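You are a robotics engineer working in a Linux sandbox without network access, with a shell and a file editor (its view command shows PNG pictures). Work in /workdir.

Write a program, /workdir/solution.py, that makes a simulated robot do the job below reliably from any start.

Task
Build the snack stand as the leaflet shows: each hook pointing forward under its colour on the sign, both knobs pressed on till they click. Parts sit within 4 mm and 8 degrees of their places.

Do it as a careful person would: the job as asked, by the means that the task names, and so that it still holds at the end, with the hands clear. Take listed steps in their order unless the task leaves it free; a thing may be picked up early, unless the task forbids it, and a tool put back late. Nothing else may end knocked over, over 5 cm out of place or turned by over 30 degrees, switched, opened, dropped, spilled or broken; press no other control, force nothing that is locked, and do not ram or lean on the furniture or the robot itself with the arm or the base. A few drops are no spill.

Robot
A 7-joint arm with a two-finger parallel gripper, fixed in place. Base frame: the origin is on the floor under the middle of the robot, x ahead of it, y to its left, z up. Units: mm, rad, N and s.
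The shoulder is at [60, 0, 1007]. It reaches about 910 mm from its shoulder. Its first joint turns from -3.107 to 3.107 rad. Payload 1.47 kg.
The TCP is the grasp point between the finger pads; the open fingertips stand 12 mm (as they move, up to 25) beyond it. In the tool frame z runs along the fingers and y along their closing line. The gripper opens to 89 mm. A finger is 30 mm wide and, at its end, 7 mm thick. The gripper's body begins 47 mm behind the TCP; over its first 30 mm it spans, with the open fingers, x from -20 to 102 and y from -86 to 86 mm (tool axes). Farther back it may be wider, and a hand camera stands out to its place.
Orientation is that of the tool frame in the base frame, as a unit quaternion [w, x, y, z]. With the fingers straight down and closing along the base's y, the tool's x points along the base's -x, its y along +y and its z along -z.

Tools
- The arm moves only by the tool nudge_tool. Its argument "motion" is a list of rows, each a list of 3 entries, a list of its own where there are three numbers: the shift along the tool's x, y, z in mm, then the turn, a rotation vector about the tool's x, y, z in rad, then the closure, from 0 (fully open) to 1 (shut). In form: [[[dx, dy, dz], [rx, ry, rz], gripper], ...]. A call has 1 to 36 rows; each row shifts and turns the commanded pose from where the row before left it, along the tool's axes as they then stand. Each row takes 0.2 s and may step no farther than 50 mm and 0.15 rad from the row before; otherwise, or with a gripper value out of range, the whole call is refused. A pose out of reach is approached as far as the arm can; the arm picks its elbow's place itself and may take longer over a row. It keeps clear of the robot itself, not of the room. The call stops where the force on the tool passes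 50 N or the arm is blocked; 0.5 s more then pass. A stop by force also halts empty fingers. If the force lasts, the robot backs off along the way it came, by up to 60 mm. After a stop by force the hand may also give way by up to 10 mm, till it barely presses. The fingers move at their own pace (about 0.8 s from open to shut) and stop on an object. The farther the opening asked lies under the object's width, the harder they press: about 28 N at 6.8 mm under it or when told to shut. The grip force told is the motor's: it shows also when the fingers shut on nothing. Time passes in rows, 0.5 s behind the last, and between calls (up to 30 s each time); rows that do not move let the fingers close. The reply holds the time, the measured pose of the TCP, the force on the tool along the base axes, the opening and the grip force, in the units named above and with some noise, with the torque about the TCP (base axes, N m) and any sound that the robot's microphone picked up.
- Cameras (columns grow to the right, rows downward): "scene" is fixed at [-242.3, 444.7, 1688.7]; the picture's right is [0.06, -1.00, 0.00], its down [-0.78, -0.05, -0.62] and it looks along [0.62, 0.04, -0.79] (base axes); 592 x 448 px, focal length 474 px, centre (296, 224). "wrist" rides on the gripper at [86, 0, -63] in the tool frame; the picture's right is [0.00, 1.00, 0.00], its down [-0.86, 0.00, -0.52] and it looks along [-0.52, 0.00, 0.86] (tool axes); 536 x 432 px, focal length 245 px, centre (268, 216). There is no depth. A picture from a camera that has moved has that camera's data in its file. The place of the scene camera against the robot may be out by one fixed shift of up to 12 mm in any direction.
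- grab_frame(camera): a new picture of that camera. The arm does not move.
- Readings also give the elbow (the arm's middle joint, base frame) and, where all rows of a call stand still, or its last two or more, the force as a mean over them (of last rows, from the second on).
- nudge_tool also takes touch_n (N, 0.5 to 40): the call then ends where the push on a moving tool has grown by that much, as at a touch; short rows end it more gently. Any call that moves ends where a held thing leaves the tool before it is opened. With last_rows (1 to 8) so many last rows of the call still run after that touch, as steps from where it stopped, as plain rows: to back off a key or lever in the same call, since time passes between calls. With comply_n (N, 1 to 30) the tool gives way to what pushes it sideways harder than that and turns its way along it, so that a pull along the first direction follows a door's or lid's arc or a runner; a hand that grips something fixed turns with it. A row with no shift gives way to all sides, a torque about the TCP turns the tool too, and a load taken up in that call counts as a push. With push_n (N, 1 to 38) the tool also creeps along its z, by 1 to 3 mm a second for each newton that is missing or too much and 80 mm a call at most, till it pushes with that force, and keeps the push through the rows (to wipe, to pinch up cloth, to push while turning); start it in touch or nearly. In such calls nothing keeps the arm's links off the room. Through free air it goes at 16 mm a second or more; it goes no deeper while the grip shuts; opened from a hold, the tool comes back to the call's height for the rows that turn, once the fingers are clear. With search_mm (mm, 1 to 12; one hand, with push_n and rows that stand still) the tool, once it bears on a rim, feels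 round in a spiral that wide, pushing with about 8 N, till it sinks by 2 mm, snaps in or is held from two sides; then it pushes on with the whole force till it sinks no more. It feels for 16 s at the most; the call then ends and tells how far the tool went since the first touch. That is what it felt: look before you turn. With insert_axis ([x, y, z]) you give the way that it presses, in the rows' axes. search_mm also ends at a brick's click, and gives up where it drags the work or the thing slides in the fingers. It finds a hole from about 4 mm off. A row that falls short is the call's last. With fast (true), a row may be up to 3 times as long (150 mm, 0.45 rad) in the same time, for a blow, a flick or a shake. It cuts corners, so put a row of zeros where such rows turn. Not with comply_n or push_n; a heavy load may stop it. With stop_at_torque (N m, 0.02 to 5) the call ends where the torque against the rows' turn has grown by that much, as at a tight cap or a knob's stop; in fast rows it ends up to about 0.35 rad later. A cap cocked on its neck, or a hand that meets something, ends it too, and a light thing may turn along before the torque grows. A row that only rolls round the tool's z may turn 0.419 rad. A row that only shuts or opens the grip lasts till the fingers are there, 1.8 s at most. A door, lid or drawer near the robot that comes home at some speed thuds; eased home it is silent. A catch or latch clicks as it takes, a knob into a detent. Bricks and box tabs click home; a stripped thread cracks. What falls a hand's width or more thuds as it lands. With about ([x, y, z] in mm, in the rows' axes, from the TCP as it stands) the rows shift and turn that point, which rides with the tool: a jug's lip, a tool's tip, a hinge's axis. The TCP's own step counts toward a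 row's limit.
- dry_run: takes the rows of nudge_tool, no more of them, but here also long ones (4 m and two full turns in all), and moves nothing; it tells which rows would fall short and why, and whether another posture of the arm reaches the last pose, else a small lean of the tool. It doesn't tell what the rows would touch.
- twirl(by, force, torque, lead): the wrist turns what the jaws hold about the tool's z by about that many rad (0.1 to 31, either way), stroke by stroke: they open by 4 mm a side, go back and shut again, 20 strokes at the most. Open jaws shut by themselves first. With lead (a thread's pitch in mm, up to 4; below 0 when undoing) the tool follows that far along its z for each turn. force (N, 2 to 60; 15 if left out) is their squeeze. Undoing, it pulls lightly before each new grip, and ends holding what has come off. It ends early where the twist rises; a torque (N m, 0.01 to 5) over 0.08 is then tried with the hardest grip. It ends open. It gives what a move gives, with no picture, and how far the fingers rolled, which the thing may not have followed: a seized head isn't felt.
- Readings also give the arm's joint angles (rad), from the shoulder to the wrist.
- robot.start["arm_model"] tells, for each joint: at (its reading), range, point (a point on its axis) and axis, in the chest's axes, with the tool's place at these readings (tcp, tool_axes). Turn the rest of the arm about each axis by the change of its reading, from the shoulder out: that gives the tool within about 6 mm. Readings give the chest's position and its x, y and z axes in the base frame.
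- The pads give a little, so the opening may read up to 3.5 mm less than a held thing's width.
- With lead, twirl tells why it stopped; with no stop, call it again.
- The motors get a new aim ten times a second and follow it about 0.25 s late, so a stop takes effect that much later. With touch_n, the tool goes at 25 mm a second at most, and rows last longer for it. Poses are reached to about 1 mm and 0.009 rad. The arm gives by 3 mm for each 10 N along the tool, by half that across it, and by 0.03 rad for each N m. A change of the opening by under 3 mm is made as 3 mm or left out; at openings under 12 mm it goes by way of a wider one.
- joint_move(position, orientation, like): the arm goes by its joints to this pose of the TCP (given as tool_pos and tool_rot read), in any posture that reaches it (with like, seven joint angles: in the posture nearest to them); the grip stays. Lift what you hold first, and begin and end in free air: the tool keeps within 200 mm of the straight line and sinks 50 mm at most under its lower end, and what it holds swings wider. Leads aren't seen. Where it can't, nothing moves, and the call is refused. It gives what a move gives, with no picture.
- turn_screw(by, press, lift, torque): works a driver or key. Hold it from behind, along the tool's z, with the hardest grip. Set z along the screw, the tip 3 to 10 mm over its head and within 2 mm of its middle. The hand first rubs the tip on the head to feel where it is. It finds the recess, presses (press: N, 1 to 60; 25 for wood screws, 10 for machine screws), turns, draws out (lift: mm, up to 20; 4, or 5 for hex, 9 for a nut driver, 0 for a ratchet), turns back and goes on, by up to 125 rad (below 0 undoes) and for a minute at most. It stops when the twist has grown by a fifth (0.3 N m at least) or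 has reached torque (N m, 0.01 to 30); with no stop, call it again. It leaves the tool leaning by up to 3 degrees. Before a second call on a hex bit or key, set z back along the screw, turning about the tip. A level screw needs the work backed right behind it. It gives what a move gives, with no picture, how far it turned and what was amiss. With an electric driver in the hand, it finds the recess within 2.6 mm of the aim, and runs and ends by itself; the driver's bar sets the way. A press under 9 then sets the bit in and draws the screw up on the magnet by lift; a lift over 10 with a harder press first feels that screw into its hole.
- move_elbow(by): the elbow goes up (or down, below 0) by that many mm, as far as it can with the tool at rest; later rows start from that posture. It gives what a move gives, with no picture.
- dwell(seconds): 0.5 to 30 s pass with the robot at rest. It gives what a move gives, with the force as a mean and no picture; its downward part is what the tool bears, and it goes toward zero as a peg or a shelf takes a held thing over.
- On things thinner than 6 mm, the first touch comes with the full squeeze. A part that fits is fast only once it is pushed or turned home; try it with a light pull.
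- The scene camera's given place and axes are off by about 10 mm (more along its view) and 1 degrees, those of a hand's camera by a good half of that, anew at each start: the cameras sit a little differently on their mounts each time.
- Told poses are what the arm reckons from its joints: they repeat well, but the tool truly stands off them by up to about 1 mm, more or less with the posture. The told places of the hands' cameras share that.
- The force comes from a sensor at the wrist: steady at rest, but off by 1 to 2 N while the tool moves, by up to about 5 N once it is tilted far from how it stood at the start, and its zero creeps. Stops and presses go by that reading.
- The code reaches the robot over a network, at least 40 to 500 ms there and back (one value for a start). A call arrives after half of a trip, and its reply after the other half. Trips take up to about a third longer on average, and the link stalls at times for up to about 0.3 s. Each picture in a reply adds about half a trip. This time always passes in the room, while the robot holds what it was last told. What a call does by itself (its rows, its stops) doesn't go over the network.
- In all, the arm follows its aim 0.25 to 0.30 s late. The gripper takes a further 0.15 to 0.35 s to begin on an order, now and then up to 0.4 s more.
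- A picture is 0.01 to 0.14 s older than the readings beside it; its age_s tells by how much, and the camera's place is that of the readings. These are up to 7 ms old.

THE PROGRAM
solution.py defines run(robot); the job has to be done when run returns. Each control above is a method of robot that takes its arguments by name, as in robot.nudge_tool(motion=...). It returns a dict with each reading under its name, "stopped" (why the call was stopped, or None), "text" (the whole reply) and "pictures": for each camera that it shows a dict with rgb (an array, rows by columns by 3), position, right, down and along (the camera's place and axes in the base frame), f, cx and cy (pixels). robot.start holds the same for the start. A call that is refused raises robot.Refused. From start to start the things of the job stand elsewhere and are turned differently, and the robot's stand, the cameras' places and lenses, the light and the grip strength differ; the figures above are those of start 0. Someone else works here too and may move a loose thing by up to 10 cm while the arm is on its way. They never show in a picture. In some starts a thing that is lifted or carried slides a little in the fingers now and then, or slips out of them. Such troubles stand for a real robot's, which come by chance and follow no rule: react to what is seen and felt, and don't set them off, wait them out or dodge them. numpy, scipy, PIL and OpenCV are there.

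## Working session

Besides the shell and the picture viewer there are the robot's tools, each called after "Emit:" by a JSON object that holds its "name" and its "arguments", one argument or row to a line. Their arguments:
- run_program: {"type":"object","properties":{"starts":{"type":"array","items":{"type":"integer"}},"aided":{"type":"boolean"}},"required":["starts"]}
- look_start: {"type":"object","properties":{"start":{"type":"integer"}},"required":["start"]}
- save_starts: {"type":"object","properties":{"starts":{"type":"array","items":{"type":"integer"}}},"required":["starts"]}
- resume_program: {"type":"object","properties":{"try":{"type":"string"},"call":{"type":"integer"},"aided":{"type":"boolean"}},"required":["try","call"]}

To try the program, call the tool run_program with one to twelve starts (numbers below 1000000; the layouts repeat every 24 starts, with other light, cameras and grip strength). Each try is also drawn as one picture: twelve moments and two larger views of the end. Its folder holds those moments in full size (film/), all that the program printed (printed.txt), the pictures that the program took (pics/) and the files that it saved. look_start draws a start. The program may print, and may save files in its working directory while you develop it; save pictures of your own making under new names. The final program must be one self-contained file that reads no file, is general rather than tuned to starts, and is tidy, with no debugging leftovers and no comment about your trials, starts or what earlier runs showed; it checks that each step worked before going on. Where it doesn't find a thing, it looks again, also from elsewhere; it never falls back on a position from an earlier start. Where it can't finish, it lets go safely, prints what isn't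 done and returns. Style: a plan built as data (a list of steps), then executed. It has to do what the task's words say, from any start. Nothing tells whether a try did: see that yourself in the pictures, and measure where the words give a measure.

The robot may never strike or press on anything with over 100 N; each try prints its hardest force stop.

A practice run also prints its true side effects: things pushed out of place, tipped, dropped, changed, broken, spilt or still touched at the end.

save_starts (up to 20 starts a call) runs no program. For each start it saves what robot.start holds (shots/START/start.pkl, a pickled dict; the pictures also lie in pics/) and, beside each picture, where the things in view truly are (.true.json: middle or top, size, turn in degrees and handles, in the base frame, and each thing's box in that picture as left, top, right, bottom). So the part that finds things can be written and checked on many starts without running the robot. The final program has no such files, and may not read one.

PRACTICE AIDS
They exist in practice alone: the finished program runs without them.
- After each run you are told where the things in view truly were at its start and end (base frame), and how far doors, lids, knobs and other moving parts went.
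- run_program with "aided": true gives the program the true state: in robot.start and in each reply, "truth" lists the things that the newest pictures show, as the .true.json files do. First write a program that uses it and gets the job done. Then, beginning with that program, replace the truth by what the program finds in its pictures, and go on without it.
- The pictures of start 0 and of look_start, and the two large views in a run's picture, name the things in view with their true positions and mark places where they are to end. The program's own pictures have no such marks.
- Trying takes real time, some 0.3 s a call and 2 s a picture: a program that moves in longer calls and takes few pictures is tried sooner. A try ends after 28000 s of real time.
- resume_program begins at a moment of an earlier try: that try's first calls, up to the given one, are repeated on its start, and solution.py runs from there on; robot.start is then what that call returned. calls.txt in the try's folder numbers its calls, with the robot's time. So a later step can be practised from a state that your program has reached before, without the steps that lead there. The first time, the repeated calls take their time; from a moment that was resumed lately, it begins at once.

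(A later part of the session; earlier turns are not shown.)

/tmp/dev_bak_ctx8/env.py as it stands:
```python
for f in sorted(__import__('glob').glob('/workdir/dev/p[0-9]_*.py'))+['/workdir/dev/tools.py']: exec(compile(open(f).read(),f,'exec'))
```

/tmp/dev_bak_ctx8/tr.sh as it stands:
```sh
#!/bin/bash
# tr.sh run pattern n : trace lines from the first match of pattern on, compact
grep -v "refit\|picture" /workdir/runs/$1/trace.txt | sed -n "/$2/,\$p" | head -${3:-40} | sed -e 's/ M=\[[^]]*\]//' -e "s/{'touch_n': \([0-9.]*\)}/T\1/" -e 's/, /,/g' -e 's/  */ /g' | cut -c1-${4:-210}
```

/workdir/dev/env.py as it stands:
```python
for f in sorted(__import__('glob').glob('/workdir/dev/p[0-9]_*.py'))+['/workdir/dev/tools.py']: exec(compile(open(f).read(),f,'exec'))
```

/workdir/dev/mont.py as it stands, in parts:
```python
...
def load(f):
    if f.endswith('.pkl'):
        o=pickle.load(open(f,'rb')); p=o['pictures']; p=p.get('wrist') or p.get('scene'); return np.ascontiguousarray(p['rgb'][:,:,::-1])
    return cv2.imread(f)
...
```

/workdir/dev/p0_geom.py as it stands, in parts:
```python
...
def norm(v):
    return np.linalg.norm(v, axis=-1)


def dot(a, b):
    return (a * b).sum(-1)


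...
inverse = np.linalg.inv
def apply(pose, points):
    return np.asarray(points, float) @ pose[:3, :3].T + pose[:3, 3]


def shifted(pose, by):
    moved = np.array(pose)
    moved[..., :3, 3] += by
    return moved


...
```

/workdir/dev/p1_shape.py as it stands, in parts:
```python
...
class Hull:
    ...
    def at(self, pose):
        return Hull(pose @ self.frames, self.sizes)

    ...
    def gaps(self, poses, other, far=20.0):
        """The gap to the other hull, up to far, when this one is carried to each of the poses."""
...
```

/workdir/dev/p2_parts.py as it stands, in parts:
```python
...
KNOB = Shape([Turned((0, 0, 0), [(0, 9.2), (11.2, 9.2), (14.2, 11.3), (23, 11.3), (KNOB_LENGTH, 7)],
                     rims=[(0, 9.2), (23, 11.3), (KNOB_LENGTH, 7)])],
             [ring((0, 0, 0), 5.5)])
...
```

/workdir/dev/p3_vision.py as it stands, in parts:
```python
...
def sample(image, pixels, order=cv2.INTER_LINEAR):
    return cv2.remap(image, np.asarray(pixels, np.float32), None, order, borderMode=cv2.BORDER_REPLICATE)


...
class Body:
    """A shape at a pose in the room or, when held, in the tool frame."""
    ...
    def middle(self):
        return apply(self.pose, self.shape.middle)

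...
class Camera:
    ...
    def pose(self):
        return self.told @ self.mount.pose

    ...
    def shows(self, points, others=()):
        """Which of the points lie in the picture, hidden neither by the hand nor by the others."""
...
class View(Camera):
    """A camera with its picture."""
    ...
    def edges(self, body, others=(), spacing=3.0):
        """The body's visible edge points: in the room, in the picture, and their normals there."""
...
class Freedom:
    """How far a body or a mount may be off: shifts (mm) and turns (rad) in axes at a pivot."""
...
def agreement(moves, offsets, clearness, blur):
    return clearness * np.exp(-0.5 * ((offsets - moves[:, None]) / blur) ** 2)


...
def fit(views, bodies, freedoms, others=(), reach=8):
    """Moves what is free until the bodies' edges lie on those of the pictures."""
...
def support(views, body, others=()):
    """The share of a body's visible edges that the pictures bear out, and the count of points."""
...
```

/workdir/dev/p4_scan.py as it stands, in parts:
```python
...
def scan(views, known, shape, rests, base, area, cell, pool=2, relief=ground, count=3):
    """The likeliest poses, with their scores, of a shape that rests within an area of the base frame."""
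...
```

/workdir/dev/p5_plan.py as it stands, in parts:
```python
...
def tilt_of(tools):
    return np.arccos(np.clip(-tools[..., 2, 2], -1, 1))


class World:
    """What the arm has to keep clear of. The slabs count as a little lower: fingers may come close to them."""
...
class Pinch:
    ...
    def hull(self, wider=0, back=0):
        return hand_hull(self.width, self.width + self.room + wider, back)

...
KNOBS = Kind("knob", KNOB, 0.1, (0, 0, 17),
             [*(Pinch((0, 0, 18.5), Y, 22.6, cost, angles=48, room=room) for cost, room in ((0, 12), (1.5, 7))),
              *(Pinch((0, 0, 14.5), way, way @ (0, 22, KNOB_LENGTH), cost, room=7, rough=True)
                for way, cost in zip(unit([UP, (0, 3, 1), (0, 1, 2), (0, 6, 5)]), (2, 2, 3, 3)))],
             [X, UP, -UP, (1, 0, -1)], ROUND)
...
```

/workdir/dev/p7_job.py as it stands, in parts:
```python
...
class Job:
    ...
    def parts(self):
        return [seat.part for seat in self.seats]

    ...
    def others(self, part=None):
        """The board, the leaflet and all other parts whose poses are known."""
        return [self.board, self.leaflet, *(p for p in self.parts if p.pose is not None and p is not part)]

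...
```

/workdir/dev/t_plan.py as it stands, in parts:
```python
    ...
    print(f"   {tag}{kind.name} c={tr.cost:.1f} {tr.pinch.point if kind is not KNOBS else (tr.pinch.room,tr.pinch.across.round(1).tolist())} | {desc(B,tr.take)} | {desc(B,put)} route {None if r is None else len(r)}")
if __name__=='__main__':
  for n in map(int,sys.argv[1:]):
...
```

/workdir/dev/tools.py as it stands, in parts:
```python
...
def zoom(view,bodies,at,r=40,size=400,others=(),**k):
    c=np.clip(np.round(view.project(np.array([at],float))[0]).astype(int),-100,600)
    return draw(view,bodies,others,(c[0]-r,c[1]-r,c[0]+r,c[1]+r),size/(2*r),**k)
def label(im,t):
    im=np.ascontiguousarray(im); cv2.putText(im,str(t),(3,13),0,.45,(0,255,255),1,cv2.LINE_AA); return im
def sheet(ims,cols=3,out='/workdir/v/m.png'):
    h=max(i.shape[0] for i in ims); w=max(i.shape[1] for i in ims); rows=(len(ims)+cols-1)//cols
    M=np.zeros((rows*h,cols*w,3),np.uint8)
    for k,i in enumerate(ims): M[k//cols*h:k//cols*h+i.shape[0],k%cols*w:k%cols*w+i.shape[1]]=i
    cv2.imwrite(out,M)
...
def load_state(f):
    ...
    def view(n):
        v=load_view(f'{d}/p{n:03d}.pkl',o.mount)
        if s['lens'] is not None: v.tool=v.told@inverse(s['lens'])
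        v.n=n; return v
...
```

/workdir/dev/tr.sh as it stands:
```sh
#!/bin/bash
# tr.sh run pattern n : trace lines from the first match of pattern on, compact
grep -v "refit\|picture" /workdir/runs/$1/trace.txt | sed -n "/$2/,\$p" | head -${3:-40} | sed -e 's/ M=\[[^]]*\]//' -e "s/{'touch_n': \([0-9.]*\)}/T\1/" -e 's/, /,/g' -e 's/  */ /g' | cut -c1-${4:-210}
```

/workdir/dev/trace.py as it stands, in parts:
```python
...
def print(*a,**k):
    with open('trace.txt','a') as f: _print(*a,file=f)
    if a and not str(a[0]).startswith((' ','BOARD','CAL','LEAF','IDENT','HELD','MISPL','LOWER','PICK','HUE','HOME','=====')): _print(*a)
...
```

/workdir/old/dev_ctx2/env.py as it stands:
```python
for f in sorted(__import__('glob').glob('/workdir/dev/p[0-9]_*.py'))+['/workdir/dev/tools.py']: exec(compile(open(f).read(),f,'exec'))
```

```bash
cd /workdir/dev; for r in 020_start7 020_start10; do echo == $r; grep "IDENT\|=====\|CAL\|PICK\|HOME" ../runs/$r/trace.txt | cut -c1-220 | tail -22; done; cat tools.py
```

```text
== 020_start7
===== find the board call 0 cpu 0
CAL [395.12 361.17 753.98] yaw -0.7830 mount [-0.23 -0.42 -0.52] [ 0.98 -2.94 13.32] support 0.52
CAL [394.14 363.36 751.  ] yaw -0.7867 mount [-3.33 -1.92  2.25] [ 0.24 -1.92 17.08] support 0.52
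CAL [393.66 364.07 749.24] yaw -0.7849 mount [-3.16 -2.22  4.23] [ 0.4  -2.72 14.96] support 0.54
CAL [393.42 364.07 749.11] yaw -0.7849 mount [-2.9  -2.22  4.43] [ 0.05 -3.28 14.45] support 0.53
CAL [393.54 363.99 749.4 ] yaw -0.7848 mount [-2.89 -2.23  4.14] [-0.01 -3.25 14.28] support 0.52
CAL [393.32 364.07 749.22] yaw -0.7850 mount [-2.9  -2.15  4.54] [ 0.13 -3.56 14.4 ] support 0.51
CAL [393.33 364.06 749.32] yaw -0.7849 mount [-2.92 -2.05  4.41] [ 0.32 -3.51 14.33] support 0.51
CAL [393.39 364.01 748.7 ] yaw -0.7851 mount [-2.92 -2.4   4.85] [ 0.16 -3.58 14.59] support 0.51
CAL [393.39 364.01 748.7 ] yaw -0.7851 mount [-2.92 -2.4   4.85] [ 0.16 -3.58 14.59] support 0.51
HOME twist 0.6
===== find the parts call 25 cpu 9
IDENT rail True [-376.2, -49.4, -0.4] [0, 0, 388] [0.66, 0.68] | est-true [0.3, 0.3, -0.7] true [-376.0, -50.0, 11.0] yaw -23.0 tilt 0
IDENT knob True [63.9, -72.8, 11.1] [-9, -1571, -9] [0.47, 0.56] | est-true [0.7, 1.2, -0.2] true [49.0, -74.0, 11.0] yaw -40.0 tilt 90
IDENT knob False [-78.4, -83.5, 11.2] [1717, -778, 1717] [] | est-true [-3.2, -6.8, -0.1] true [-66.0, -87.0, 11.0] yaw 70.0 tilt 80
IDENT knob False [605.6, 244.7, 2.2] [1238, -1190, 1238] [] | est-true [557.0, 301.7, -9.1] true [49.0, -71.0, 11.0] yaw 44.0 tilt 90
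HOME twist 0.7
IDENT knob False [-55.9, -76.0, 9.4] [532, -1377, 783] [] | est-true [1.0, 0.9, 0.1] true [-66.0, -87.0, 11.0] yaw 70.0 tilt 80
HOME twist 0.1
IDENT knob False [432.2, 165.2, -0.9] [-1084, -1079, -1283] [] | est-true [383.0, 250.0, -9.8] true [49.0, -71.0, 11.0] yaw 44.0 tilt 90
HOME twist 0.3
HOME twist 0.3
== 020_start10
CAL [428.85 400.99 741.59] yaw -0.7803 mount [-3.18 -1.9   2.32] [ -6.5  -11.06 -10.21] support 0.48
CAL [428.52 398.13 749.26] yaw -0.7839 mount [-0.39  0.68 -4.9 ] [ -7.04 -12.36  -7.66] support 0.49
CAL [428.08 397.99 748.88] yaw -0.7838 mount [ 0.34  0.76 -4.41] [ -7.32 -13.7   -7.63] support 0.46
HOME twist 3.1
CAL [428.11 398.04 748.84] yaw -0.7839 mount [ 0.15  0.67 -4.28] [ -7.36 -13.54  -7.64] support 0.48
CAL [428.02 398.38 748.18] yaw -0.7847 mount [-0.03  0.84 -3.48] [ -6.17 -13.97  -6.84] support 0.48
CAL [428.02 398.36 748.24] yaw -0.7847 mount [-0.    0.89 -3.56] [ -6.09 -14.    -6.91] support 0.48
CAL [428.01 398.37 748.3 ] yaw -0.7845 mount [-0.03  0.9  -3.58] [ -6.13 -13.98  -6.93] support 0.48
CAL [428.01 398.37 748.3 ] yaw -0.7845 mount [-0.03  0.9  -3.58] [ -6.13 -13.97  -6.93] support 0.48
HOME twist 0.3
===== find the parts call 28 cpu 10
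IDENT rail True [-341.5, -108.1, -0.1] [0, 0, 350] [0.66, 0.67] | est-true [1.2, -1.3, -0.8] true [-343.0, -107.0, 12.0] yaw 155.0 tilt 0
IDENT knob True [74.8, -51.5, 11.6] [-49, -1570, -49] [0.41, 0.49] | est-true [0.5, -0.1, -0.1] true [60.0, -51.0, 12.0] yaw -31.0 tilt 90
IDENT knob False [-112.9, -118.4, 11.6] [2202, -42, 2202] [] | est-true [1.3, 0.1, -0.1] true [-100.0, -119.0, 12.0] yaw 115.0 tilt 90
IDENT knob False [596.7, -96.6, 2.5] [2219, -6, 2219] [] | est-true [550.4, -46.2, -9.2] true [60.0, -51.0, 12.0] yaw -31.0 tilt 90
HOME twist 0.2
HOME twist 3.0
IDENT knob False [355.4, -163.6, 9.3] [1612, -1405, 890] [] | est-true [295.1, -125.7, -8.4] true [60.0, -51.0, 12.0] yaw -31.0 tilt 90
HOME twist 0.6
HOME twist 3.1
HOME twist 0.0
HOME twist 0.2
import pickle,json,sys,glob,time
np.set_printoptions(suppress=True,precision=2,linewidth=170)
def pose_of(r):
    w,x,y,z=r['tool_rot']; return frame(r['tool_pos'],Rotation.from_quat([x,y,z,w]).as_matrix())
def load_start(n): return pickle.load(open(f'/workdir/shots/{n}/start.pkl','rb'))
def load_view(f,mount,cam='wrist',smount=None):
    o=pickle.load(open(f,'rb'))
    if cam not in o['pictures']: cam='scene'; mount=smount or Mount()
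    cp=lambda p:frame(p['position'],Rotation.from_matrix(np.array([p['right'],p['down'],p['along']]).T).as_matrix())
    if 'tool' in o: T=o['tool']
    else:
        s0=load_start(int(f.split('_start')[1].split('/')[0]))
        T=cp(o['pictures'][cam])@inverse(cp(s0['pictures']['wrist']))@pose_of(s0)
    v=View(o['pictures'][cam],mount,T,o.get('opening',88.7)); v.truth=o.get('truth'); v.name=f; v.cam=cam; return v
def draw(view,bodies,others=(),box=None,scale=2,gamma=.7,spacing=3):
    im=(255*(np.clip(view.rgb,0,255)/255)**gamma).astype(np.uint8)[:,:,::-1]
    x0,y0,x1,y1=box or (0,0,im.shape[1],im.shape[0])
    im=cv2.copyMakeBorder(im,400,400,400,400,cv2.BORDER_CONSTANT)[y0+400:y1+400,x0+400:x1+400]
    im=cv2.resize(im,None,fx=scale,fy=scale,interpolation=cv2.INTER_CUBIC)
    for b in bodies:
        pts,px,n=view.edges(b,[*bodies,*others],spacing)
        for p in px:
            q=((p-[x0,y0]+.5)*scale-.5)*16
            cv2.circle(im,(int(q[0]),int(q[1])),int(16*(1 if scale>2.5 else .6)),(0,0,255),-1,cv2.LINE_AA,4)
    return im
def zoom(view,bodies,at,r=40,size=400,others=(),**k):
    c=np.clip(np.round(view.project(np.array([at],float))[0]).astype(int),-100,600)
    return draw(view,bodies,others,(c[0]-r,c[1]-r,c[0]+r,c[1]+r),size/(2*r),**k)
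def label(im,t):
    im=np.ascontiguousarray(im); cv2.putText(im,str(t),(3,13),0,.45,(0,255,255),1,cv2.LINE_AA); return im
def sheet(ims,cols=3,out='/workdir/v/m.png'):
    h=max(i.shape[0] for i in ims); w=max(i.shape[1] for i in ims); rows=(len(ims)+cols-1)//cols
    M=np.zeros((rows*h,cols*w,3),np.uint8)
    for k,i in enumerate(ims): M[k//cols*h:k//cols*h+i.shape[0],k%cols*w:k%cols*w+i.shape[1]]=i
    cv2.imwrite(out,M)
def truth_of(start): return json.load(open(f'/workdir/shots/{start%24}/pics/000_scene.true.json'))['things']
def true_board(start):
    T=truth_of(start)
    sg=[t for t in T if t['name']=='snack sign'][0]; yaw=math.radians(sg['yaw']); U=turn(UP*yaw)[:,0]; V=turn(UP*yaw)[:,1]
    O=np.array(sg['centre'],float)+295*U-60*V
    u,v=round(O@U/10)*10,round(O@V/5)*5
    return frame(u*U+v*V+749*UP,turn(UP*yaw))
def rel(B,p):
    d=inverse(B)@p; return d[:3,3].round(1).tolist(),(rotvec(d)*1000).round().astype(int).tolist()
KINDS={k.name:k for k in (POSTS,RAILS,HOOKS,SIGNS,KNOBS)}
def load_state(f):
    s=pickle.load(open(f,'rb')); d=f.rsplit('/',1)[0]
    class S: pass
    o=S(); o.raw=s; o.mount=Mount(s['mount']); o.board=Body(BOARD,s['board']); o.leaflet=Body(LEAFLET,s['leaflet'])
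    o.parts=[Body(KINDS[n].shape,p,h) for n,p,h in s['parts']]
    def view(n):
        v=load_view(f'{d}/p{n:03d}.pkl',o.mount)
        if s['lens'] is not None: v.tool=v.told@inverse(s['lens'])
        v.n=n; return v
    o.view=view
    o.others=lambda p=None:[o.board,o.leaflet]+[q for q in o.parts if q.pose is not None and q is not p]
    return o
```

```bash
cd /workdir/dev; cat > /tmp/a.py <<'EOF'
exec(open('/workdir/dev/env.py').read())
import re
ims=[]
for d in ('020_start7','020_start10'):
    d='/workdir/runs/'+d; n=0; pics=[]
    for l in open(d+'/trace.txt'):
        m=re.match(r'  #(\d+) ',l)
        if m:
            n=int(m[1])
            if 'picture' in l: pics.append(n)
        if l.startswith('IDENT knob'):
            S=load_state(f'{d}/s{n:03d}_ident.pkl'); p=[p for p in S.parts[7:] if p.pose is not None][-1]
            vs=[S.view(k) for k in pics[-2:]]
            print(d[-8:],n,l[:60],[np.round(support([v],p,S.others(p)),2).tolist() for v in vs])
            if len(ims)<100 and ('true [-' in l or 'True' in l):
                for v in vs: ims+= [label(zoom(v,[],p.middle,30,240),f'{d[-7:]} {v.n}'),zoom(v,[p],p.middle,30,240,S.others(p))]
sheet(ims,4)
EOF
OMP_NUM_THREADS=1 python3 /tmp/a.py; grep "refit knob" ../runs/020_start10/trace.txt | awk '{print $3}' | tr '\n' ' ' | cut -c1-1500
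```

```text
0_start7 36 IDENT knob True [63.9, -72.8, 11.1] [-9, -1571, -9] [0.47, 0 [[0.47, 82.0], [0.56, 75.0]]
0_start7 40 IDENT knob False [-78.4, -83.5, 11.2] [1717, -778, 1717] []  [[0.16, 93.0], [0.18, 57.0]]
0_start7 49 IDENT knob False [605.6, 244.7, 2.2] [1238, -1190, 1238] []  [[0.09, 52.0], [0.06, 49.0]]
0_start7 73 IDENT knob False [-55.9, -76.0, 9.4] [532, -1377, 783] [] |  [[0.42, 66.0], [0.3, 67.0]]
0_start7 97 IDENT knob False [432.2, 165.2, -0.9] [-1084, -1079, -1283]  [[0.35, 77.0], [0.16, 9.0]]
_start10 39 IDENT knob True [74.8, -51.5, 11.6] [-49, -1570, -49] [0.41, [[0.41, 83.0], [0.49, 71.0]]
_start10 48 IDENT knob False [-112.9, -118.4, 11.6] [2202, -42, 2202] [] [[0.33, 83.0], [0.27, 67.0]]
_start10 57 IDENT knob False [596.7, -96.6, 2.5] [2219, -6, 2219] [] | e [[0.0, 0.0], [0.0, 0.0]]
_start10 82 IDENT knob False [355.4, -163.6, 9.3] [1612, -1405, 890] []  [[0.37, 48.0], [0.0, 0.0]]
0.47/156 0.47/156 0.47/156 0.23/165 0.24/163 0.17/156 0.47/156 0.19/154 0.22/161 0.22/161 0.22/163 0.22/162 0.11/132 0.21/162 0.18/154 0.47/156 0.18/169 0.15/167 0.17/150 0.15/157 0.28/152 0.22/163 0.13/151 0.13/145 0.15/143 0.22/151 0.47/156 0.47/156 0.22/165 0.22/165 0.23/164 0.23/164 0.23/164 0.21/163 0.22/164 0.22/164 0.22/164 0.23/163 0.22/164 0.22/164 0.19/155 0.17/154 0.18/155 0.18/154 0.17/154 0.18/152 0.20/153 0.18/154 0.18/154 0.20/151 0.21/152 0.18/156 0.24/149 0.16/153 0.14/159 0.20/158 0.22/140 0.20/166 0.13/167 0.12/179 0.11/168 0.21/167 0.23/139 0.30/140 0.21/158 0.21/158 0.21/158 0.15/158 0.24/158 0.20/156 0.20/150 0.13/154 0.23/139 0.23/139 0.17/159 0.22/161 0.19/152 0.20/152 0.09/167 0.24/158 0.13/151 0.17/163 0.17/164 0.21/166 0.37/153 0.37/152 0.12/155 0.18/127 0.15/147 0.18/139 0.21/143 0.16/156 0.17/158 0.17/160 0.17/158 0.17/157 0.17/158 0.17/158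 0.18/156 0.17/157 0.17/158 0.18/157 0.17/156 0.17/156 0.20/137 0.20/150 0.20/150 0.20/150 0.20/150 0.20/150 0.20/150 0.20/150 0.20/150 0.20/150 0.21/150 0.20/153 0.13/149 0.15/158 0.19/151 0.23/158 0.21/157 0.15/157 0.10/160 0.19/164 0.16/163 0.21/163 0.22/139 0.19/161 0.20/316 0.20/316 0.35/302 0.20/316 0.19/305 0.11/310 0.14/297 0.10/260 0.20/301 0.19/304 0.19/297 0.18/303 0.12/316 0.14/298 0.17/291 0.35/303 0.12/299 0.17/269 0.15/316 0.19/325 0.35/302 0.32/304 0.13/282 0.11/259 0.12/281 0.14/277 0.19/304 0.17/312 0.15/302 0.15/301 0.15/301 0.15/300 0.15/301 0.15/300 0.15/301 0.15/302 0.15/300 0.14/302 0.15/3
```

View /workdir/v/m.png

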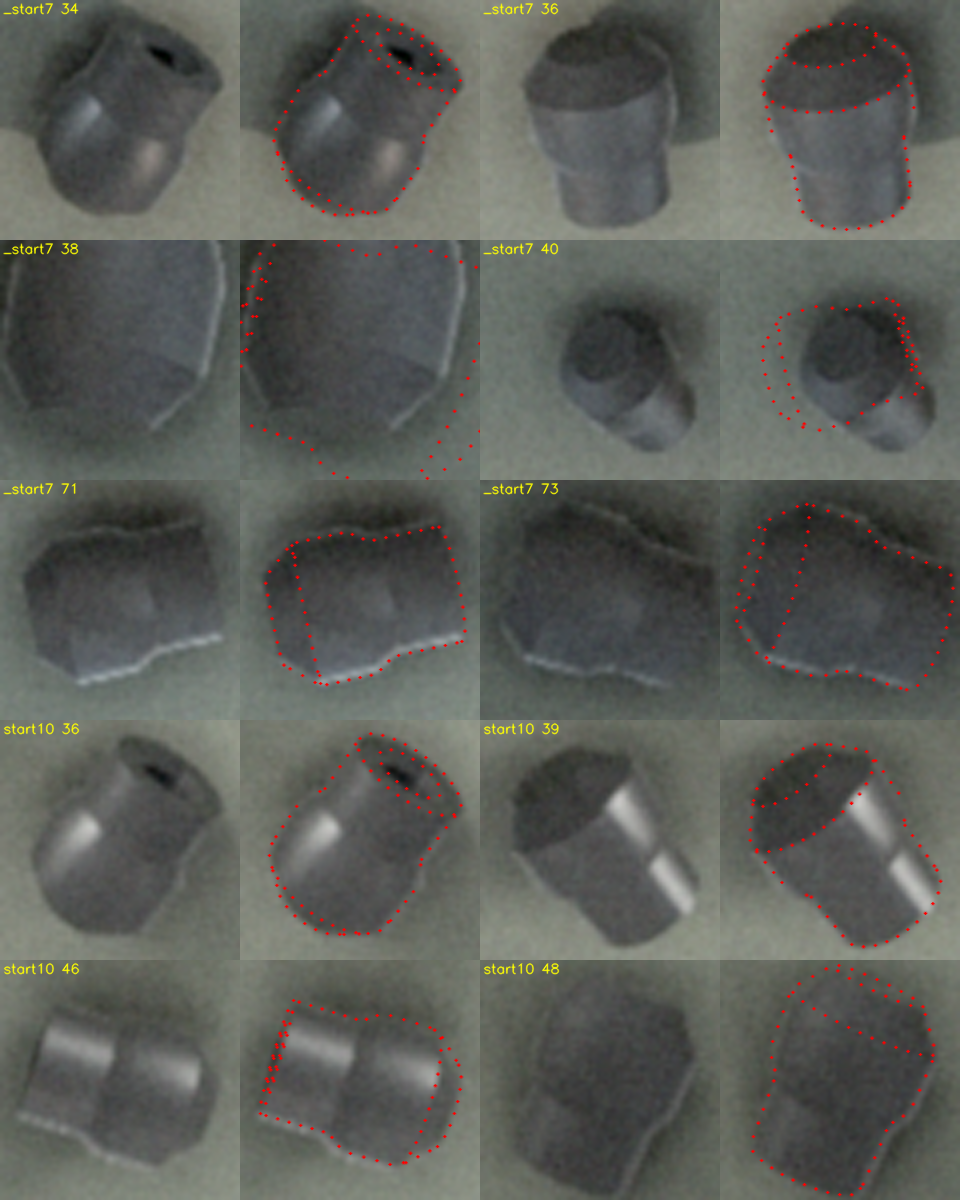

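```bash
cd /workdir/dev; cat > /tmp/a.py <<'EOF'
exec(open('/workdir/dev/env.py').read())
d='/workdir/runs/020_start7'; S=load_state(sorted(glob.glob(d+'/s*_ident.pkl'))[0]); Bi=inverse(S.board.pose); last=None
for f in sorted(glob.glob(d+'/p*.pkl')):
    o=pickle.load(open(f,'rb')); K=[(apply(Bi,t['centre']).round().tolist(),t['yaw'],t['tilt']) for t in o.get('truth') or [] if t['name']=='end knob']
    if int(f[-7:-4])<52: print(f[-7:-4],apply(Bi,o['tool'][:3,3]).round(),'tilt %.2f'%tilt_of(o['tool']),K)
EOF
OMP_NUM_THREADS=1 python3 /tmp/a.py; ./tr.sh 020_start7 "IDENT rail" 14 170
```

```text
001 [ 225. -148.  299.] tilt 0.00 [([49.0, -74.0, 11.0], -40.0, 90), ([-136.0, -149.0, 11.0], 23.0, 90)]
004 [-14. -29. 350.] tilt 0.45 [([49.0, -74.0, 11.0], -40.0, 90), ([-136.0, -149.0, 11.0], 23.0, 90)]
006 [-245.  -13.  177.] tilt 0.00 [([49.0, -74.0, 11.0], -40.0, 90), ([-136.0, -149.0, 11.0], 23.0, 90)]
008 [ 54. -55. 177.] tilt 0.01 [([49.0, -74.0, 11.0], -40.0, 90), ([-136.0, -149.0, 11.0], 23.0, 90)]
010 [319.   1. 178.] tilt 0.00 [([49.0, -74.0, 11.0], -40.0, 90), ([-136.0, -149.0, 11.0], 23.0, 90)]
014 [-220.  112.  176.] tilt 0.00 [([49.0, -74.0, 11.0], -40.0, 90), ([-136.0, -149.0, 11.0], 23.0, 90)]
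017 [137. 160. 178.] tilt 0.00 [([49.0, -74.0, 11.0], -40.0, 90), ([-136.0, -149.0, 11.0], 23.0, 90)]
019 [-337.  -62.  176.] tilt 0.00 [([49.0, -74.0, 11.0], -40.0, 90), ([-136.0, -149.0, 11.0], 23.0, 90)]
021 [  5. -92. 210.] tilt 0.00 [([49.0, -74.0, 11.0], -40.0, 90), ([-136.0, -149.0, 11.0], 23.0, 90)]
023 [ 288. -131.  193.] tilt 0.30 [([49.0, -74.0, 11.0], -40.0, 90), ([-136.0, -149.0, 11.0], 23.0, 90)]
027 [-341.  -20.  164.] tilt 0.01 [([49.0, -74.0, 11.0], -40.0, 90), ([-136.0, -149.0, 11.0], 23.0, 90)]
031 [-414.  -31.  167.] tilt 0.01 [([49.0, -74.0, 11.0], -40.0, 90), ([-136.0, -149.0, 11.0], 23.0, 90)]
034 [ 45. -78.  86.] tilt 0.01 [([49.0, -74.0, 11.0], -40.0, 90), ([-136.0, -149.0, 11.0], 23.0, 90)]
036 [ 55. -69.  86.] tilt 0.01 [([49.0, -74.0, 11.0], -40.0, 90), ([-136.0, -149.0, 11.0], 23.0, 90)]
038 [-140. -154.   85.] tilt 0.00 [([49.0, -71.0, 11.0], 44.0, 90), ([-66.0, -87.0, 11.0], 70.0, 80)]
040 [-134. -142.   85.] tilt 0.00 [([49.0, -71.0, 11.0], 44.0, 90), ([-66.0, -87.0, 11.0], 70.0, 80)]
043 [478. 140. 100.] tilt 0.60 [([49.0, -71.0, 11.0], 44.0, 90), ([-66.0, -87.0, 11.0], 70.0, 80)]
045 [530. 121.  99.] tilt 0.60 [([49.0, -71.0, 11.0], 44.0, 90), ([-66.0, -87.0, 11.0], 70.0, 80)]
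047 [515. 120.  66.] tilt 0.90 [([49.0, -71.0, 11.0], 44.0, 90), ([-66.0, -87.0, 11.0], 70.0, 80)]
049 [531. 138. 104.] tilt 0.60 [([49.0, -71.0, 11.0], 44.0, 90), ([-66.0, -87.0, 11.0], 70.0, 80)]
IDENT rail True [-376.2,-49.4,-0.4] [0,0,388] [0.66,0.68] | est-true [0.3,0.3,-0.7] true [-376.0,-50.0,11.0] yaw -23.0 tilt 0
 #32 joint0 t=70.6 p=[79.4,634.1,916.1] F=[-0.3,0.0,0.0] o=88.9/0.1 q=[1.5,0.6,0.1,1.3,-0.1,1.2,-0.4] ez=1216
 #33 nudge23 t=75.8 p=[370.3,277.5,834.8] F=[0.0,0.4,0.1] o=88.9/0.1 q=[1.1,0.0,-0.3,2.4,0.0,0.7,1.0] ez=1298
 #35 nudge25 t=81.6 p=[383.4,276.7,834.8] F=[0.0,-0.1,-0.1] o=88.9/0.0 q=[0.9,0.1,-0.2,2.4,0.0,0.7,-1.5] ez=1296
IDENT knob True [63.9,-72.8,11.1] [-9,-1571,-9] [0.47,0.56] | est-true [0.7,1.2,-0.2] true [49.0,-74.0,11.0] yaw -40.0 tilt 90
 #37 nudge21 t=91.6 p=[185.7,353.9,834.2] F=[0.1,0.0,0.0] o=88.9/0.0 q=[1.1,-0.1,0.2,2.6,0.0,0.7,1.0] ez=1303
 #39 nudge26 t=97.6 p=[198.4,358.3,834.2] F=[-0.3,0.1,-0.1] o=88.9/0.0 q=[1.1,-0.1,0.1,2.5,0.0,0.7,-1.5] ez=1303
IDENT knob False [-78.4,-83.5,11.2] [1717,-778,1717] [] | est-true [-3.2,-6.8,-0.1] true [-66.0,-87.0,11.0] yaw 70.0 tilt 80
 #41 nudge27 t=106.5 p=[724.7,22.0,849.0] F=[-0.2,-0.1,0.3] o=88.9/0.0 q=[0.1,0.5,-0.1,1.9,0.7,0.1,-0.7] ez=1232
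 #42 nudge5 t=108.9 p=[830.4,125.0,849.0] F=[0.2,0.4,-0.3] o=88.9/0.2 q=[0.4,0.9,-0.3,1.3,0.5,0.4,-0.3] ez=1149
 #44 nudge6 t=111.7 p=[853.3,74.9,848.2] F=[0.0,0.0,0.1] o=88.9/0.0 q=[-0.0,1.0,0.1,1.0,0.5,0.7,-1.0] ez=1116
 #46 nudge8 t=116.1 p=[842.5,84.6,814.6] F=[-0.2,-0.1,0.6] o=88.9/0.1 q=[0.1,1.0,0.2,1.4,0.7,-0.2,-0.8] ez=1124
 #48 nudge3 t=118.3 p=[866.1,86.3,852.5] F=[0.2,0.3,0.2] o=88.9/0.2 q=[0.4,1.1,-0.5,1.1,0.7,0.5,-0.4] ez=1109
IDENT knob False [605.6,244.7,2.2] [1238,-1190,1238] [] | est-true [557.0,301.7,-9.1] true [49.0,-71.0,11.0] yaw 44.0 tilt 90
```

```bash
cd /workdir/dev; cat > t_edge.py <<'EOF'
"""true vs false knob support under variants of the edge measure"""
exec(open('/workdir/dev/env.py').read())
import re
def cases():
    for d in sorted(glob.glob('/workdir/runs/019_start*')+glob.glob('/workdir/runs/020_start*')):
        n=0; pics=[]; k=0
        for l in open(d+'/trace.txt'):
            m=re.match(r'  #(\d+) ',l)
            if m:
                n=int(m[1])
                if 'picture' in l: pics.append(n)
            m=re.match(r'IDENT knob \w+ .*est-true \[(.*?)\]',l)
            if m and norm(np.array(eval(m[1])))<3 and n<110:
                S=load_state(f'{d}/s{n:03d}_ident.pkl'); vs=[S.view(j) for j in pics[-2:]]
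                T=[np.array(t['centre']) for t in vs[0].truth if t['name']=='end knob']
                ps=[p for p in S.parts[7:] if p.pose is not None and all(v.shows(p.middle[None]).all() for v in vs) and min(norm(p.middle-t) for t in T)<3]
                if ps: yield d.split('/')[-1],n,S,vs,min(ps,key=lambda p:norm(p.middle-vs[0].eye)),T
def refit(b,vs,O):
    fit(vs,[b],[Freedom(b,[2.5]*3,[.12]*3,KNOB.middle)],O); return support(vs,b,O)
if __name__=='__main__':
    out=[]
    for d,n,S,vs,p,T in cases():
        O=S.others(p); area=apply(inverse(S.board.pose),p.middle)[:2]+[[-110],[110]]
        g=scan(vs,O,KNOB,KNOBS.rests,S.board.pose,area,1.5,count=4)
        W=World(S.board.pose,O[1:])
        false=[q for _,q in g if min(norm(apply(q,KNOB.middle)-t) for t in T)>30 and KNOB.hull.gaps(q,W.things)[0]>-3][:5]
        rank=[k for k,(_,q) in enumerate(g) if norm(apply(q,KNOB.middle)-p.middle)<6]
        out.append((d,n,[v.n for v in vs],S.parts.index(p),false)); print(d,n,'rank',rank[:1],'scores %.2f'%g[0][0],[round(s,2) for s,q in g if any(q is f for f in false)][:1],flush=True)
    pickle.dump(out,open('/tmp/edge_cases.pkl','wb'))
EOF
OMP_NUM_THREADS=1 timeout 550 python3 t_edge.py | awk '{printf "%s; ", $0} END {print ""}' | sed 's/np.float32//g; s/0[12][09]_start//g' | cut -c1-4000
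```

```text
1 39 rank [0] scores 0.59 [(0.37)]; 1 55 rank [0] scores 0.55 [(0.4)]; 1 63 rank [0] scores 0.56 [(0.37)]; 12 37 rank [0] scores 0.63 [(0.44)]; 12 44 rank [0] scores 0.58 [(0.53)]; 12 52 rank [0] scores 0.58 [(0.5)]; 14 36 rank [0] scores 0.58 [(0.41)]; 14 40 rank [0] scores 0.56 [(0.39)]; 14 46 rank [0] scores 0.60 [(0.4)]; 17 39 rank [0] scores 0.61 [(0.33)]; 17 46 rank [0] scores 0.65 [(0.36)]; 17 52 rank [0] scores 0.63 [(0.36)]; 17 69 rank [0] scores 0.70 [(0.32)]; 17 73 rank [0] scores 0.71 [(0.36)]; 17 97 rank [0] scores 0.68 []; 17 105 rank [0] scores 0.71 [(0.44)]; 18 39 rank [0] scores 0.69 [(0.51)]; 18 43 rank [0] scores 0.61 [(0.49)]; 18 49 rank [0] scores 0.65 [(0.49)]; 2 39 rank [1] scores 0.65 [(0.42)]; 2 44 rank [0] scores 0.61 [(0.36)]; 2 51 rank [0] scores 0.66 [(0.38)]; 22 51 rank [0] scores 0.60 [(0.45)]; 22 67 rank [0] scores 0.58 [(0.41)]; 22 79 rank [0] scores 0.59 []; 23 34 rank [2] scores 0.65 [(0.44)]; 23 42 rank [0] scores 0.63 [(0.47)]; 4 38 rank [0] scores 0.63 [(0.48)]; 4 42 rank [0] scores 0.61 [(0.37)]; 5 35 rank [0] scores 0.63 [(0.4)]; 5 40 rank [0] scores 0.69 [(0.42)]; 5 46 rank [0] scores 0.71 [(0.42)]; 6 40 rank [0] scores 0.60 [(0.47)]; 6 54 rank [0] scores 0.55 [(0.46)]; 6 65 rank [0] scores 0.58 [(0.46)]; 7 36 rank [0] scores 0.62 [(0.35)]; 7 40 rank [0] scores 0.58 [(0.43)]; 7 46 rank [0] scores 0.57 [(0.37)]; 10 39 rank [0] scores 0.61 [(0.34)]; 10 48 rank [0] scores 0.53 [(0.44)]; 14 36 rank [0] scores 0.59 [(0.42)]; 14 40 rank [0] scores 0.59 [(0.42)]; 14 46 rank [0] scores 0.59 [(0.42)]; 17 35 rank [0] scores 0.58 [(0.35)]; 17 41 rank [0] scores 0.64 [(0.37)]; 17 46 rank [0] scores 0.59 [(0.35)]; 17 70 rank [0] scores 0.67 []; 22 44 rank [0] scores 0.62 [(0.44)]; 22 57 rank [0] scores 0.58 [(0.42)]; 22 65 rank [0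] scores 0.58 []; 5 39 rank [0] scores 0.57 [(0.33)]; 5 44 rank [0] scores 0.71 [(0.41)]; 5 50 rank [0] scores 0.71 [(0.41)]; 7 36 rank [0] scores 0.60 [(0.35)]; 7 73 rank [0] scores 0.58 [(0.41)]; 9 37 rank [0] scores 0.60 [(0.45)]; 9 44 rank [0] scores 0.65 [(0.43)]; 9 49 rank [0] scores 0.59 [(0.45)]; 9 70 rank [0] scores 0.65 [(0.47)]; 
```

```bash
cd /workdir/dev; cat > /tmp/b.py <<'EOF'
exec(open('/workdir/dev/t_edge.py').read().split("if __name__")[0])
CFG={}
def crossings(self, pixels, normals, reach):
    steps = np.arange(-reach - 1, reach + 2.0)
    lines = pixels[:, None] + steps[:, None] * normals[:, None]
    tang=normals[:,None,::-1]*[1,-1]
    gx, gy = (np.mean([sample(s, lines+k*tang, cv2.INTER_CUBIC) for k in CFG['ks']],0) for s in self.slopes)
    nx, ny = normals[:, 0, None, None], normals[:, 1, None, None]
    across, along = (np.sqrt((g ** 2).mean(2)) for g in (gx * nx + gy * ny, gx * ny - gy * nx))
    before, here, after = across[:, :-2], across[:, 1:-1], across[:, 2:]
    offsets = steps[1:-1] + np.clip((after - before) / (4 * here - 2 * (before + after) + 1e-9), -0.5, 0.5)
    gain=sample(self.gain, pixels[:, None])*CFG['g']
    clear=np.maximum(here-CFG['a']*along[:,1:-1],0)*gain
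    return offsets, (here >= before) * (here > after) * clear**2/(clear**2+1)
View.crossings=crossings
def support(views, body, others=()):
    marks = [np.zeros(0)]
    for view in views:
        points, pixels, normals = view.edges(body, others)
        if len(points): marks.append(agreement(np.zeros(len(points)), *view.crossings(pixels, normals, 2), CFG['b']).max(1))
    marks = np.concatenate(marks)
    return marks.sum() / (len(marks) + 5), len(marks)
V=eval(sys.argv[1]); R={k:([],[]) for k in range(len(V))}
for d,n,ns,i,false in pickle.load(open('/tmp/edge_cases.pkl','rb')):
    S=load_state(f'/workdir/runs/{d}/s{n:03d}_ident.pkl'); vs=[S.view(j) for j in ns]; p=S.parts[i]; O=S.others(p)
    if n<47: print(d,'noise %.2f'%np.median(np.sqrt((vs[0].slopes[0]**2).mean(2))),file=sys.stderr,end='; ') if len(V)>5 else 0
    for k,(ks,g,a,b) in enumerate(V):
        CFG.update(ks=ks,g=g,a=a,b=b)
        R[k][0].append(refit(Body(KNOB,p.pose),vs,O)[0]); R[k][1].extend(refit(Body(KNOB,q),vs,O) for q in false)
for k,(t,f) in R.items():
    t=np.array(t); f=np.array([s for s,c in f if c>80]); print(V[k],'true low',np.sort(t)[:4],'med %.2f'%np.median(t),'false high',np.sort(f)[-4:],'med %.2f sd %.3f'%(np.median(f),f.std()),len(f))
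EOF
export OMP_NUM_THREADS=1; (python3 /tmp/b.py "[((0,),1,1.2,.8),((-2,0,2),1,1.2,.8),((-2,0,2),2,1.2,.8),((-2,0,2),3,2,.8)]" > /tmp/o1.txt &); python3 /tmp/b.py "[((0,),2,2,.8),((-2,0,2),2,2,.8),((-2,0,2),2,2,1.1),((-3,-1,1,3),3,2.5,1)]"; sleep 8; cat /tmp/o1.txt
```

```text
((0,), 2, 2, 0.8) true low [0.39 0.43 0.44 0.44] med 0.58 false high [0.31 0.32 0.32 0.38] med 0.14 sd 0.062 193
((-2, 0, 2), 2, 2, 0.8) true low [0.41 0.47 0.47 0.5 ] med 0.60 false high [0.32 0.32 0.34 0.4 ] med 0.14 sd 0.064 191
((-2, 0, 2), 2, 2, 1.1) true low [0.44 0.49 0.53 0.56] med 0.65 false high [0.34 0.34 0.36 0.43] med 0.17 sd 0.068 191
((-3, -1, 1, 3), 3, 2.5, 1) true low [0.43 0.48 0.5  0.55] med 0.63 false high [0.37 0.37 0.38 0.45] med 0.16 sd 0.069 189
((0,), 1, 1.2, 0.8) true low [0.36 0.39 0.4  0.41] med 0.56 false high [0.29 0.3  0.3  0.31] med 0.13 sd 0.056 190
((-2, 0, 2), 1, 1.2, 0.8) true low [0.37 0.4  0.43 0.44] med 0.56 false high [0.29 0.31 0.31 0.32] med 0.13 sd 0.057 191
((-2, 0, 2), 2, 1.2, 0.8) true low [0.48 0.53 0.54 0.55] med 0.65 false high [0.34 0.34 0.34 0.41] med 0.18 sd 0.061 190
((-2, 0, 2), 3, 2, 0.8) true low [0.45 0.52 0.52 0.54] med 0.63 false high [0.34 0.35 0.37 0.43] med 0.17 sd 0.065 190
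```

```bash
cd /workdir/dev; cat > /tmp/c.py <<'EOF'
exec(open('/tmp/b.py').read().split("V=eval")[0])
from collections import defaultdict
NAMES={'post':'stand post','rail':'hook rail','hook':'packet hook','sign':'snack sign','knob':'end knob'}
V=eval(sys.argv[1]); R=defaultdict(lambda:defaultdict(list))
for d in sorted(glob.glob('/workdir/runs/020_start*'))+sorted(glob.glob('/workdir/runs/019_start[1246]')):
    n=0; pics=[]
    for l in open(d+'/trace.txt'):
        m=re.match(r'  #(\d+) ',l)
        if m:
            n=int(m[1])
            if 'picture' in l: pics.append(n)
        m=re.match(r'IDENT (\w+) True (\[.*?\]).*true \[(.*?)\] yaw',l)
        if m and n<450:
            S=load_state(f'{d}/s{n:03d}_ident.pkl'); vs=[S.view(j) for j in pics[-2:]]; at=np.array(eval(m[2]))
            p=min((p for p in S.parts if p.pose is not None and not p.held),key=lambda p:norm((inverse(S.board.pose)@p.pose)[:3,3]-at)); O=S.others(p)
            c=min((np.array(t['centre']) for t in vs[0].truth+vs[1].truth if t['name']==NAMES[m[1]]),key=lambda c:norm(c-p.middle))
            size=np.ptp(p.shape.corners,axis=0); turns=np.minimum(.12,5/np.sqrt(dot(size,size)-size**2))
            for k,(ks,g,a,b) in enumerate(V):
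                CFG.update(ks=ks,g=g,a=a,b=b); t=Body(p.shape,shifted(p.pose,np.random.default_rng(n).normal(size=3)*1.5))
                fit(vs,[t],[Freedom(t,[2.5]*3,turns,p.shape.middle)],O)
                R[m[1]+('S' if at[2]>100 or (m[1]=='post' and at[2]>3) else '')][k].append(np.r_[S.board.pose[:3,:3].T@(t.middle-c),support(vs,t,O)[0]])
for kind in sorted(R):
    for k in R[kind]:
        E=np.array(R[kind][k]); print(kind,V[k],len(E),'sd',E[:,:3].std(0),'max',np.abs(E[:,:3]-E[:,:3].mean(0)).max(0),'support',np.sort(E[:,3])[:2],'med %.2f'%np.median(E[:,3]))
EOF
export OMP_NUM_THREADS=1; (python3 /tmp/b.py "[((-2,0,2),2,.8,.8),((-2,0,2),3,1.2,.8),((-2,0,2),2.5,1,.7),((-3,-1,1,3),2.5,1,.8)]" > /tmp/o1.txt &); python3 /tmp/c.py "[((0,),1,1.2,.8),((-2,0,2),2,1.2,.8)]"; sleep 3; cat /tmp/o1.txt
```

```text
hook ((0,), 1, 1.2, 0.8) 50 sd [0.85 0.89 1.01] max [2.44 1.79 3.14] support [0.46 0.48] med 0.55
hook ((-2, 0, 2), 2, 1.2, 0.8) 50 sd [0.85 0.89 1.01] max [2.41 1.75 3.32] support [0.55 0.58] med 0.65
hookS ((0,), 1, 1.2, 0.8) 34 sd [0.91 0.79 1.44] max [2.24 1.65 3.18] support [0.48 0.5 ] med 0.61
hookS ((-2, 0, 2), 2, 1.2, 0.8) 34 sd [0.91 0.79 1.44] max [2.23 1.66 3.22] support [0.57 0.57] med 0.68
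knob ((0,), 1, 1.2, 0.8) 52 sd [0.83 0.85 1.14] max [2.11 1.78 3.3 ] support [0.41 0.44] med 0.57
knob ((-2, 0, 2), 2, 1.2, 0.8) 52 sd [0.82 0.86 1.14] max [2.11 1.83 3.31] support [0.52 0.55] med 0.66
knobS ((0,), 1, 1.2, 0.8) 19 sd [0.82 0.78 1.32] max [1.73 1.44 3.42] support [0.43 0.45] med 0.53
knobS ((-2, 0, 2), 2, 1.2, 0.8) 19 sd [0.82 0.78 1.27] max [1.71 1.49 3.41] support [0.53 0.54] med 0.61
post ((0,), 1, 1.2, 0.8) 22 sd [0.95 0.86 1.55] max [2.16 1.5  5.48] support [0.43 0.51] med 0.57
post ((-2, 0, 2), 2, 1.2, 0.8) 22 sd [0.97 0.8  1.51] max [2.22 1.48 5.03] support [0.53 0.57] med 0.65
postS ((0,), 1, 1.2, 0.8) 20 sd [0.83 0.91 1.43] max [1.48 1.96 3.6 ] support [0.42 0.44] med 0.55
postS ((-2, 0, 2), 2, 1.2, 0.8) 20 sd [0.83 0.86 1.33] max [1.53 1.91 3.26] support [0.52 0.55] med 0.65
rail ((0,), 1, 1.2, 0.8) 23 sd [0.83 1.18 1.19] max [1.73 2.46 2.49] support [0.53 0.54] med 0.65
rail ((-2, 0, 2), 2, 1.2, 0.8) 23 sd [0.83 1.14 1.22] max [1.69 2.33 2.5 ] support [0.57 0.61] med 0.70
railS ((0,), 1, 1.2, 0.8) 10 sd [0.89 1.04 1.16] max [1.8  2.11 2.32] support [0.5  0.53] med 0.59
railS ((-2, 0, 2), 2, 1.2, 0.8) 10 sd [0.93 0.75 1.1 ] max [1.86 1.05 2.2 ] support [0.59 0.61] med 0.66
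sign ((0,), 1, 1.2, 0.8) 21 sd [0.81 0.95 0.84] max [1.42 2.39 2.39] support [0.64 0.65] med 0.68
sign ((-2, 0, 2), 2, 1.2, 0.8) 21 sd [0.81 0.95 0.85] max [1.46 2.39 2.4 ] support [0.68 0.69] med 0.74
signS ((0,), 1, 1.2, 0.8) 10 sd [0.91 0.72 1.16] max [1.78 1.36 3.01] support [0.54 0.55] med 0.60
signS ((-2, 0, 2), 2, 1.2, 0.8) 10 sd [0.9  0.72 1.13] max [1.78 1.36 2.98] support [0.6  0.61] med 0.65
```

```bash
cd /workdir/dev; sleep 20; cat /tmp/o1.txt; for d in ../runs/020_start* ../runs/019_start*; do echo -n "$(basename $d) $(grep CAL $d/trace.txt | tail -1 | sed 's/yaw.*support/s/') "; grep "IDENT.*True" $d/trace.txt | sed 's/.*est-true \[\([^]]*\)\].*/\1/' | awk -F, '{x+=$1;y+=$2;z+=$3;n++} END {printf "mean %.1f %.1f %.1f\n",x/n,y/n,z/n}'; done
```

```text
((-2, 0, 2), 2, 0.8, 0.8) true low [0.5  0.57 0.57 0.57] med 0.67 false high [0.34 0.35 0.35 0.43] med 0.19 sd 0.060 191
((-2, 0, 2), 3, 1.2, 0.8) true low [0.53 0.58 0.58 0.58] med 0.68 false high [0.36 0.37 0.37 0.45] med 0.20 sd 0.061 190
((-2, 0, 2), 2.5, 1, 0.7) true low [0.51 0.53 0.54 0.54] med 0.65 false high [0.34 0.34 0.35 0.42] med 0.19 sd 0.059 191
((-3, -1, 1, 3), 2.5, 1, 0.8) true low [0.52 0.58 0.58 0.58] med 0.68 false high [0.35 0.36 0.4  0.43] med 0.20 sd 0.061 190
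020_start10 CAL [428.01 398.37 748.3 ] s 0.48 mean 0.8 -0.7 -0.5
020_start14 CAL [464.44 362.61 749.68] s 0.60 mean 1.8 -0.1 0.3
020_start17 CAL [358.25 399.14 748.67] s 0.55 mean 1.1 0.7 -0.7
020_start22 CAL [392.34 363.09 748.26] s 0.56 mean 0.7 -0.6 -1.0
020_start5 CAL [427.24 329.46 748.98] s 0.48 mean -1.0 0.2 0.2
020_start7 CAL [393.39 364.01 748.7 ] s 0.51 mean 0.5 0.8 -0.4
020_start8 CAL [322.31 436.6  752.81] s 0.57 mean -0.2 1.4 2.8
020_start9 CAL [393.33 435.05 749.03] s 0.57 mean 0.4 1.0 -0.1
019_start1 CAL [428.31 399.72 748.48] s 0.58 mean 0.4 0.5 -0.1
019_start12 CAL [484.66 -20.97 749.09] s 0.59 mean 0.7 -0.1 -0.5
019_start14 CAL [464.59 362.68 749.49] s 0.60 mean 1.7 0.1 0.5
019_start17 CAL [358.01 399.17 748.31] s 0.54 mean 1.0 0.2 -0.1
019_start18 CAL [286.85 400.77 749.14] s 0.58 mean -0.3 1.3 -0.5
019_start2 CAL [434.87 -70.02 748.74] s 0.50 mean 0.0 -0.2 -0.5
019_start22 CAL [392.17 363.21 747.76] s 0.56 mean 0.5 -1.3 -4.6
019_start23 CAL [436.49 130.6  748.46] s 0.54 mean -0.7 1.5 -0.7
019_start4 CAL [426.41 399.21 749.29] s 0.56 mean -0.5 -1.0 -0.1
019_start5 CAL [427.19 329.3  749.23] s 0.48 mean -0.9 -0.1 0.5
019_start6 CAL [391.77 363.17 748.13] s 0.51 mean 0.2 -0.9 -1.0
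019_start7 CAL [393.43 363.97 749.13] s 0.51 mean 0.5 0.7 -0.1
```

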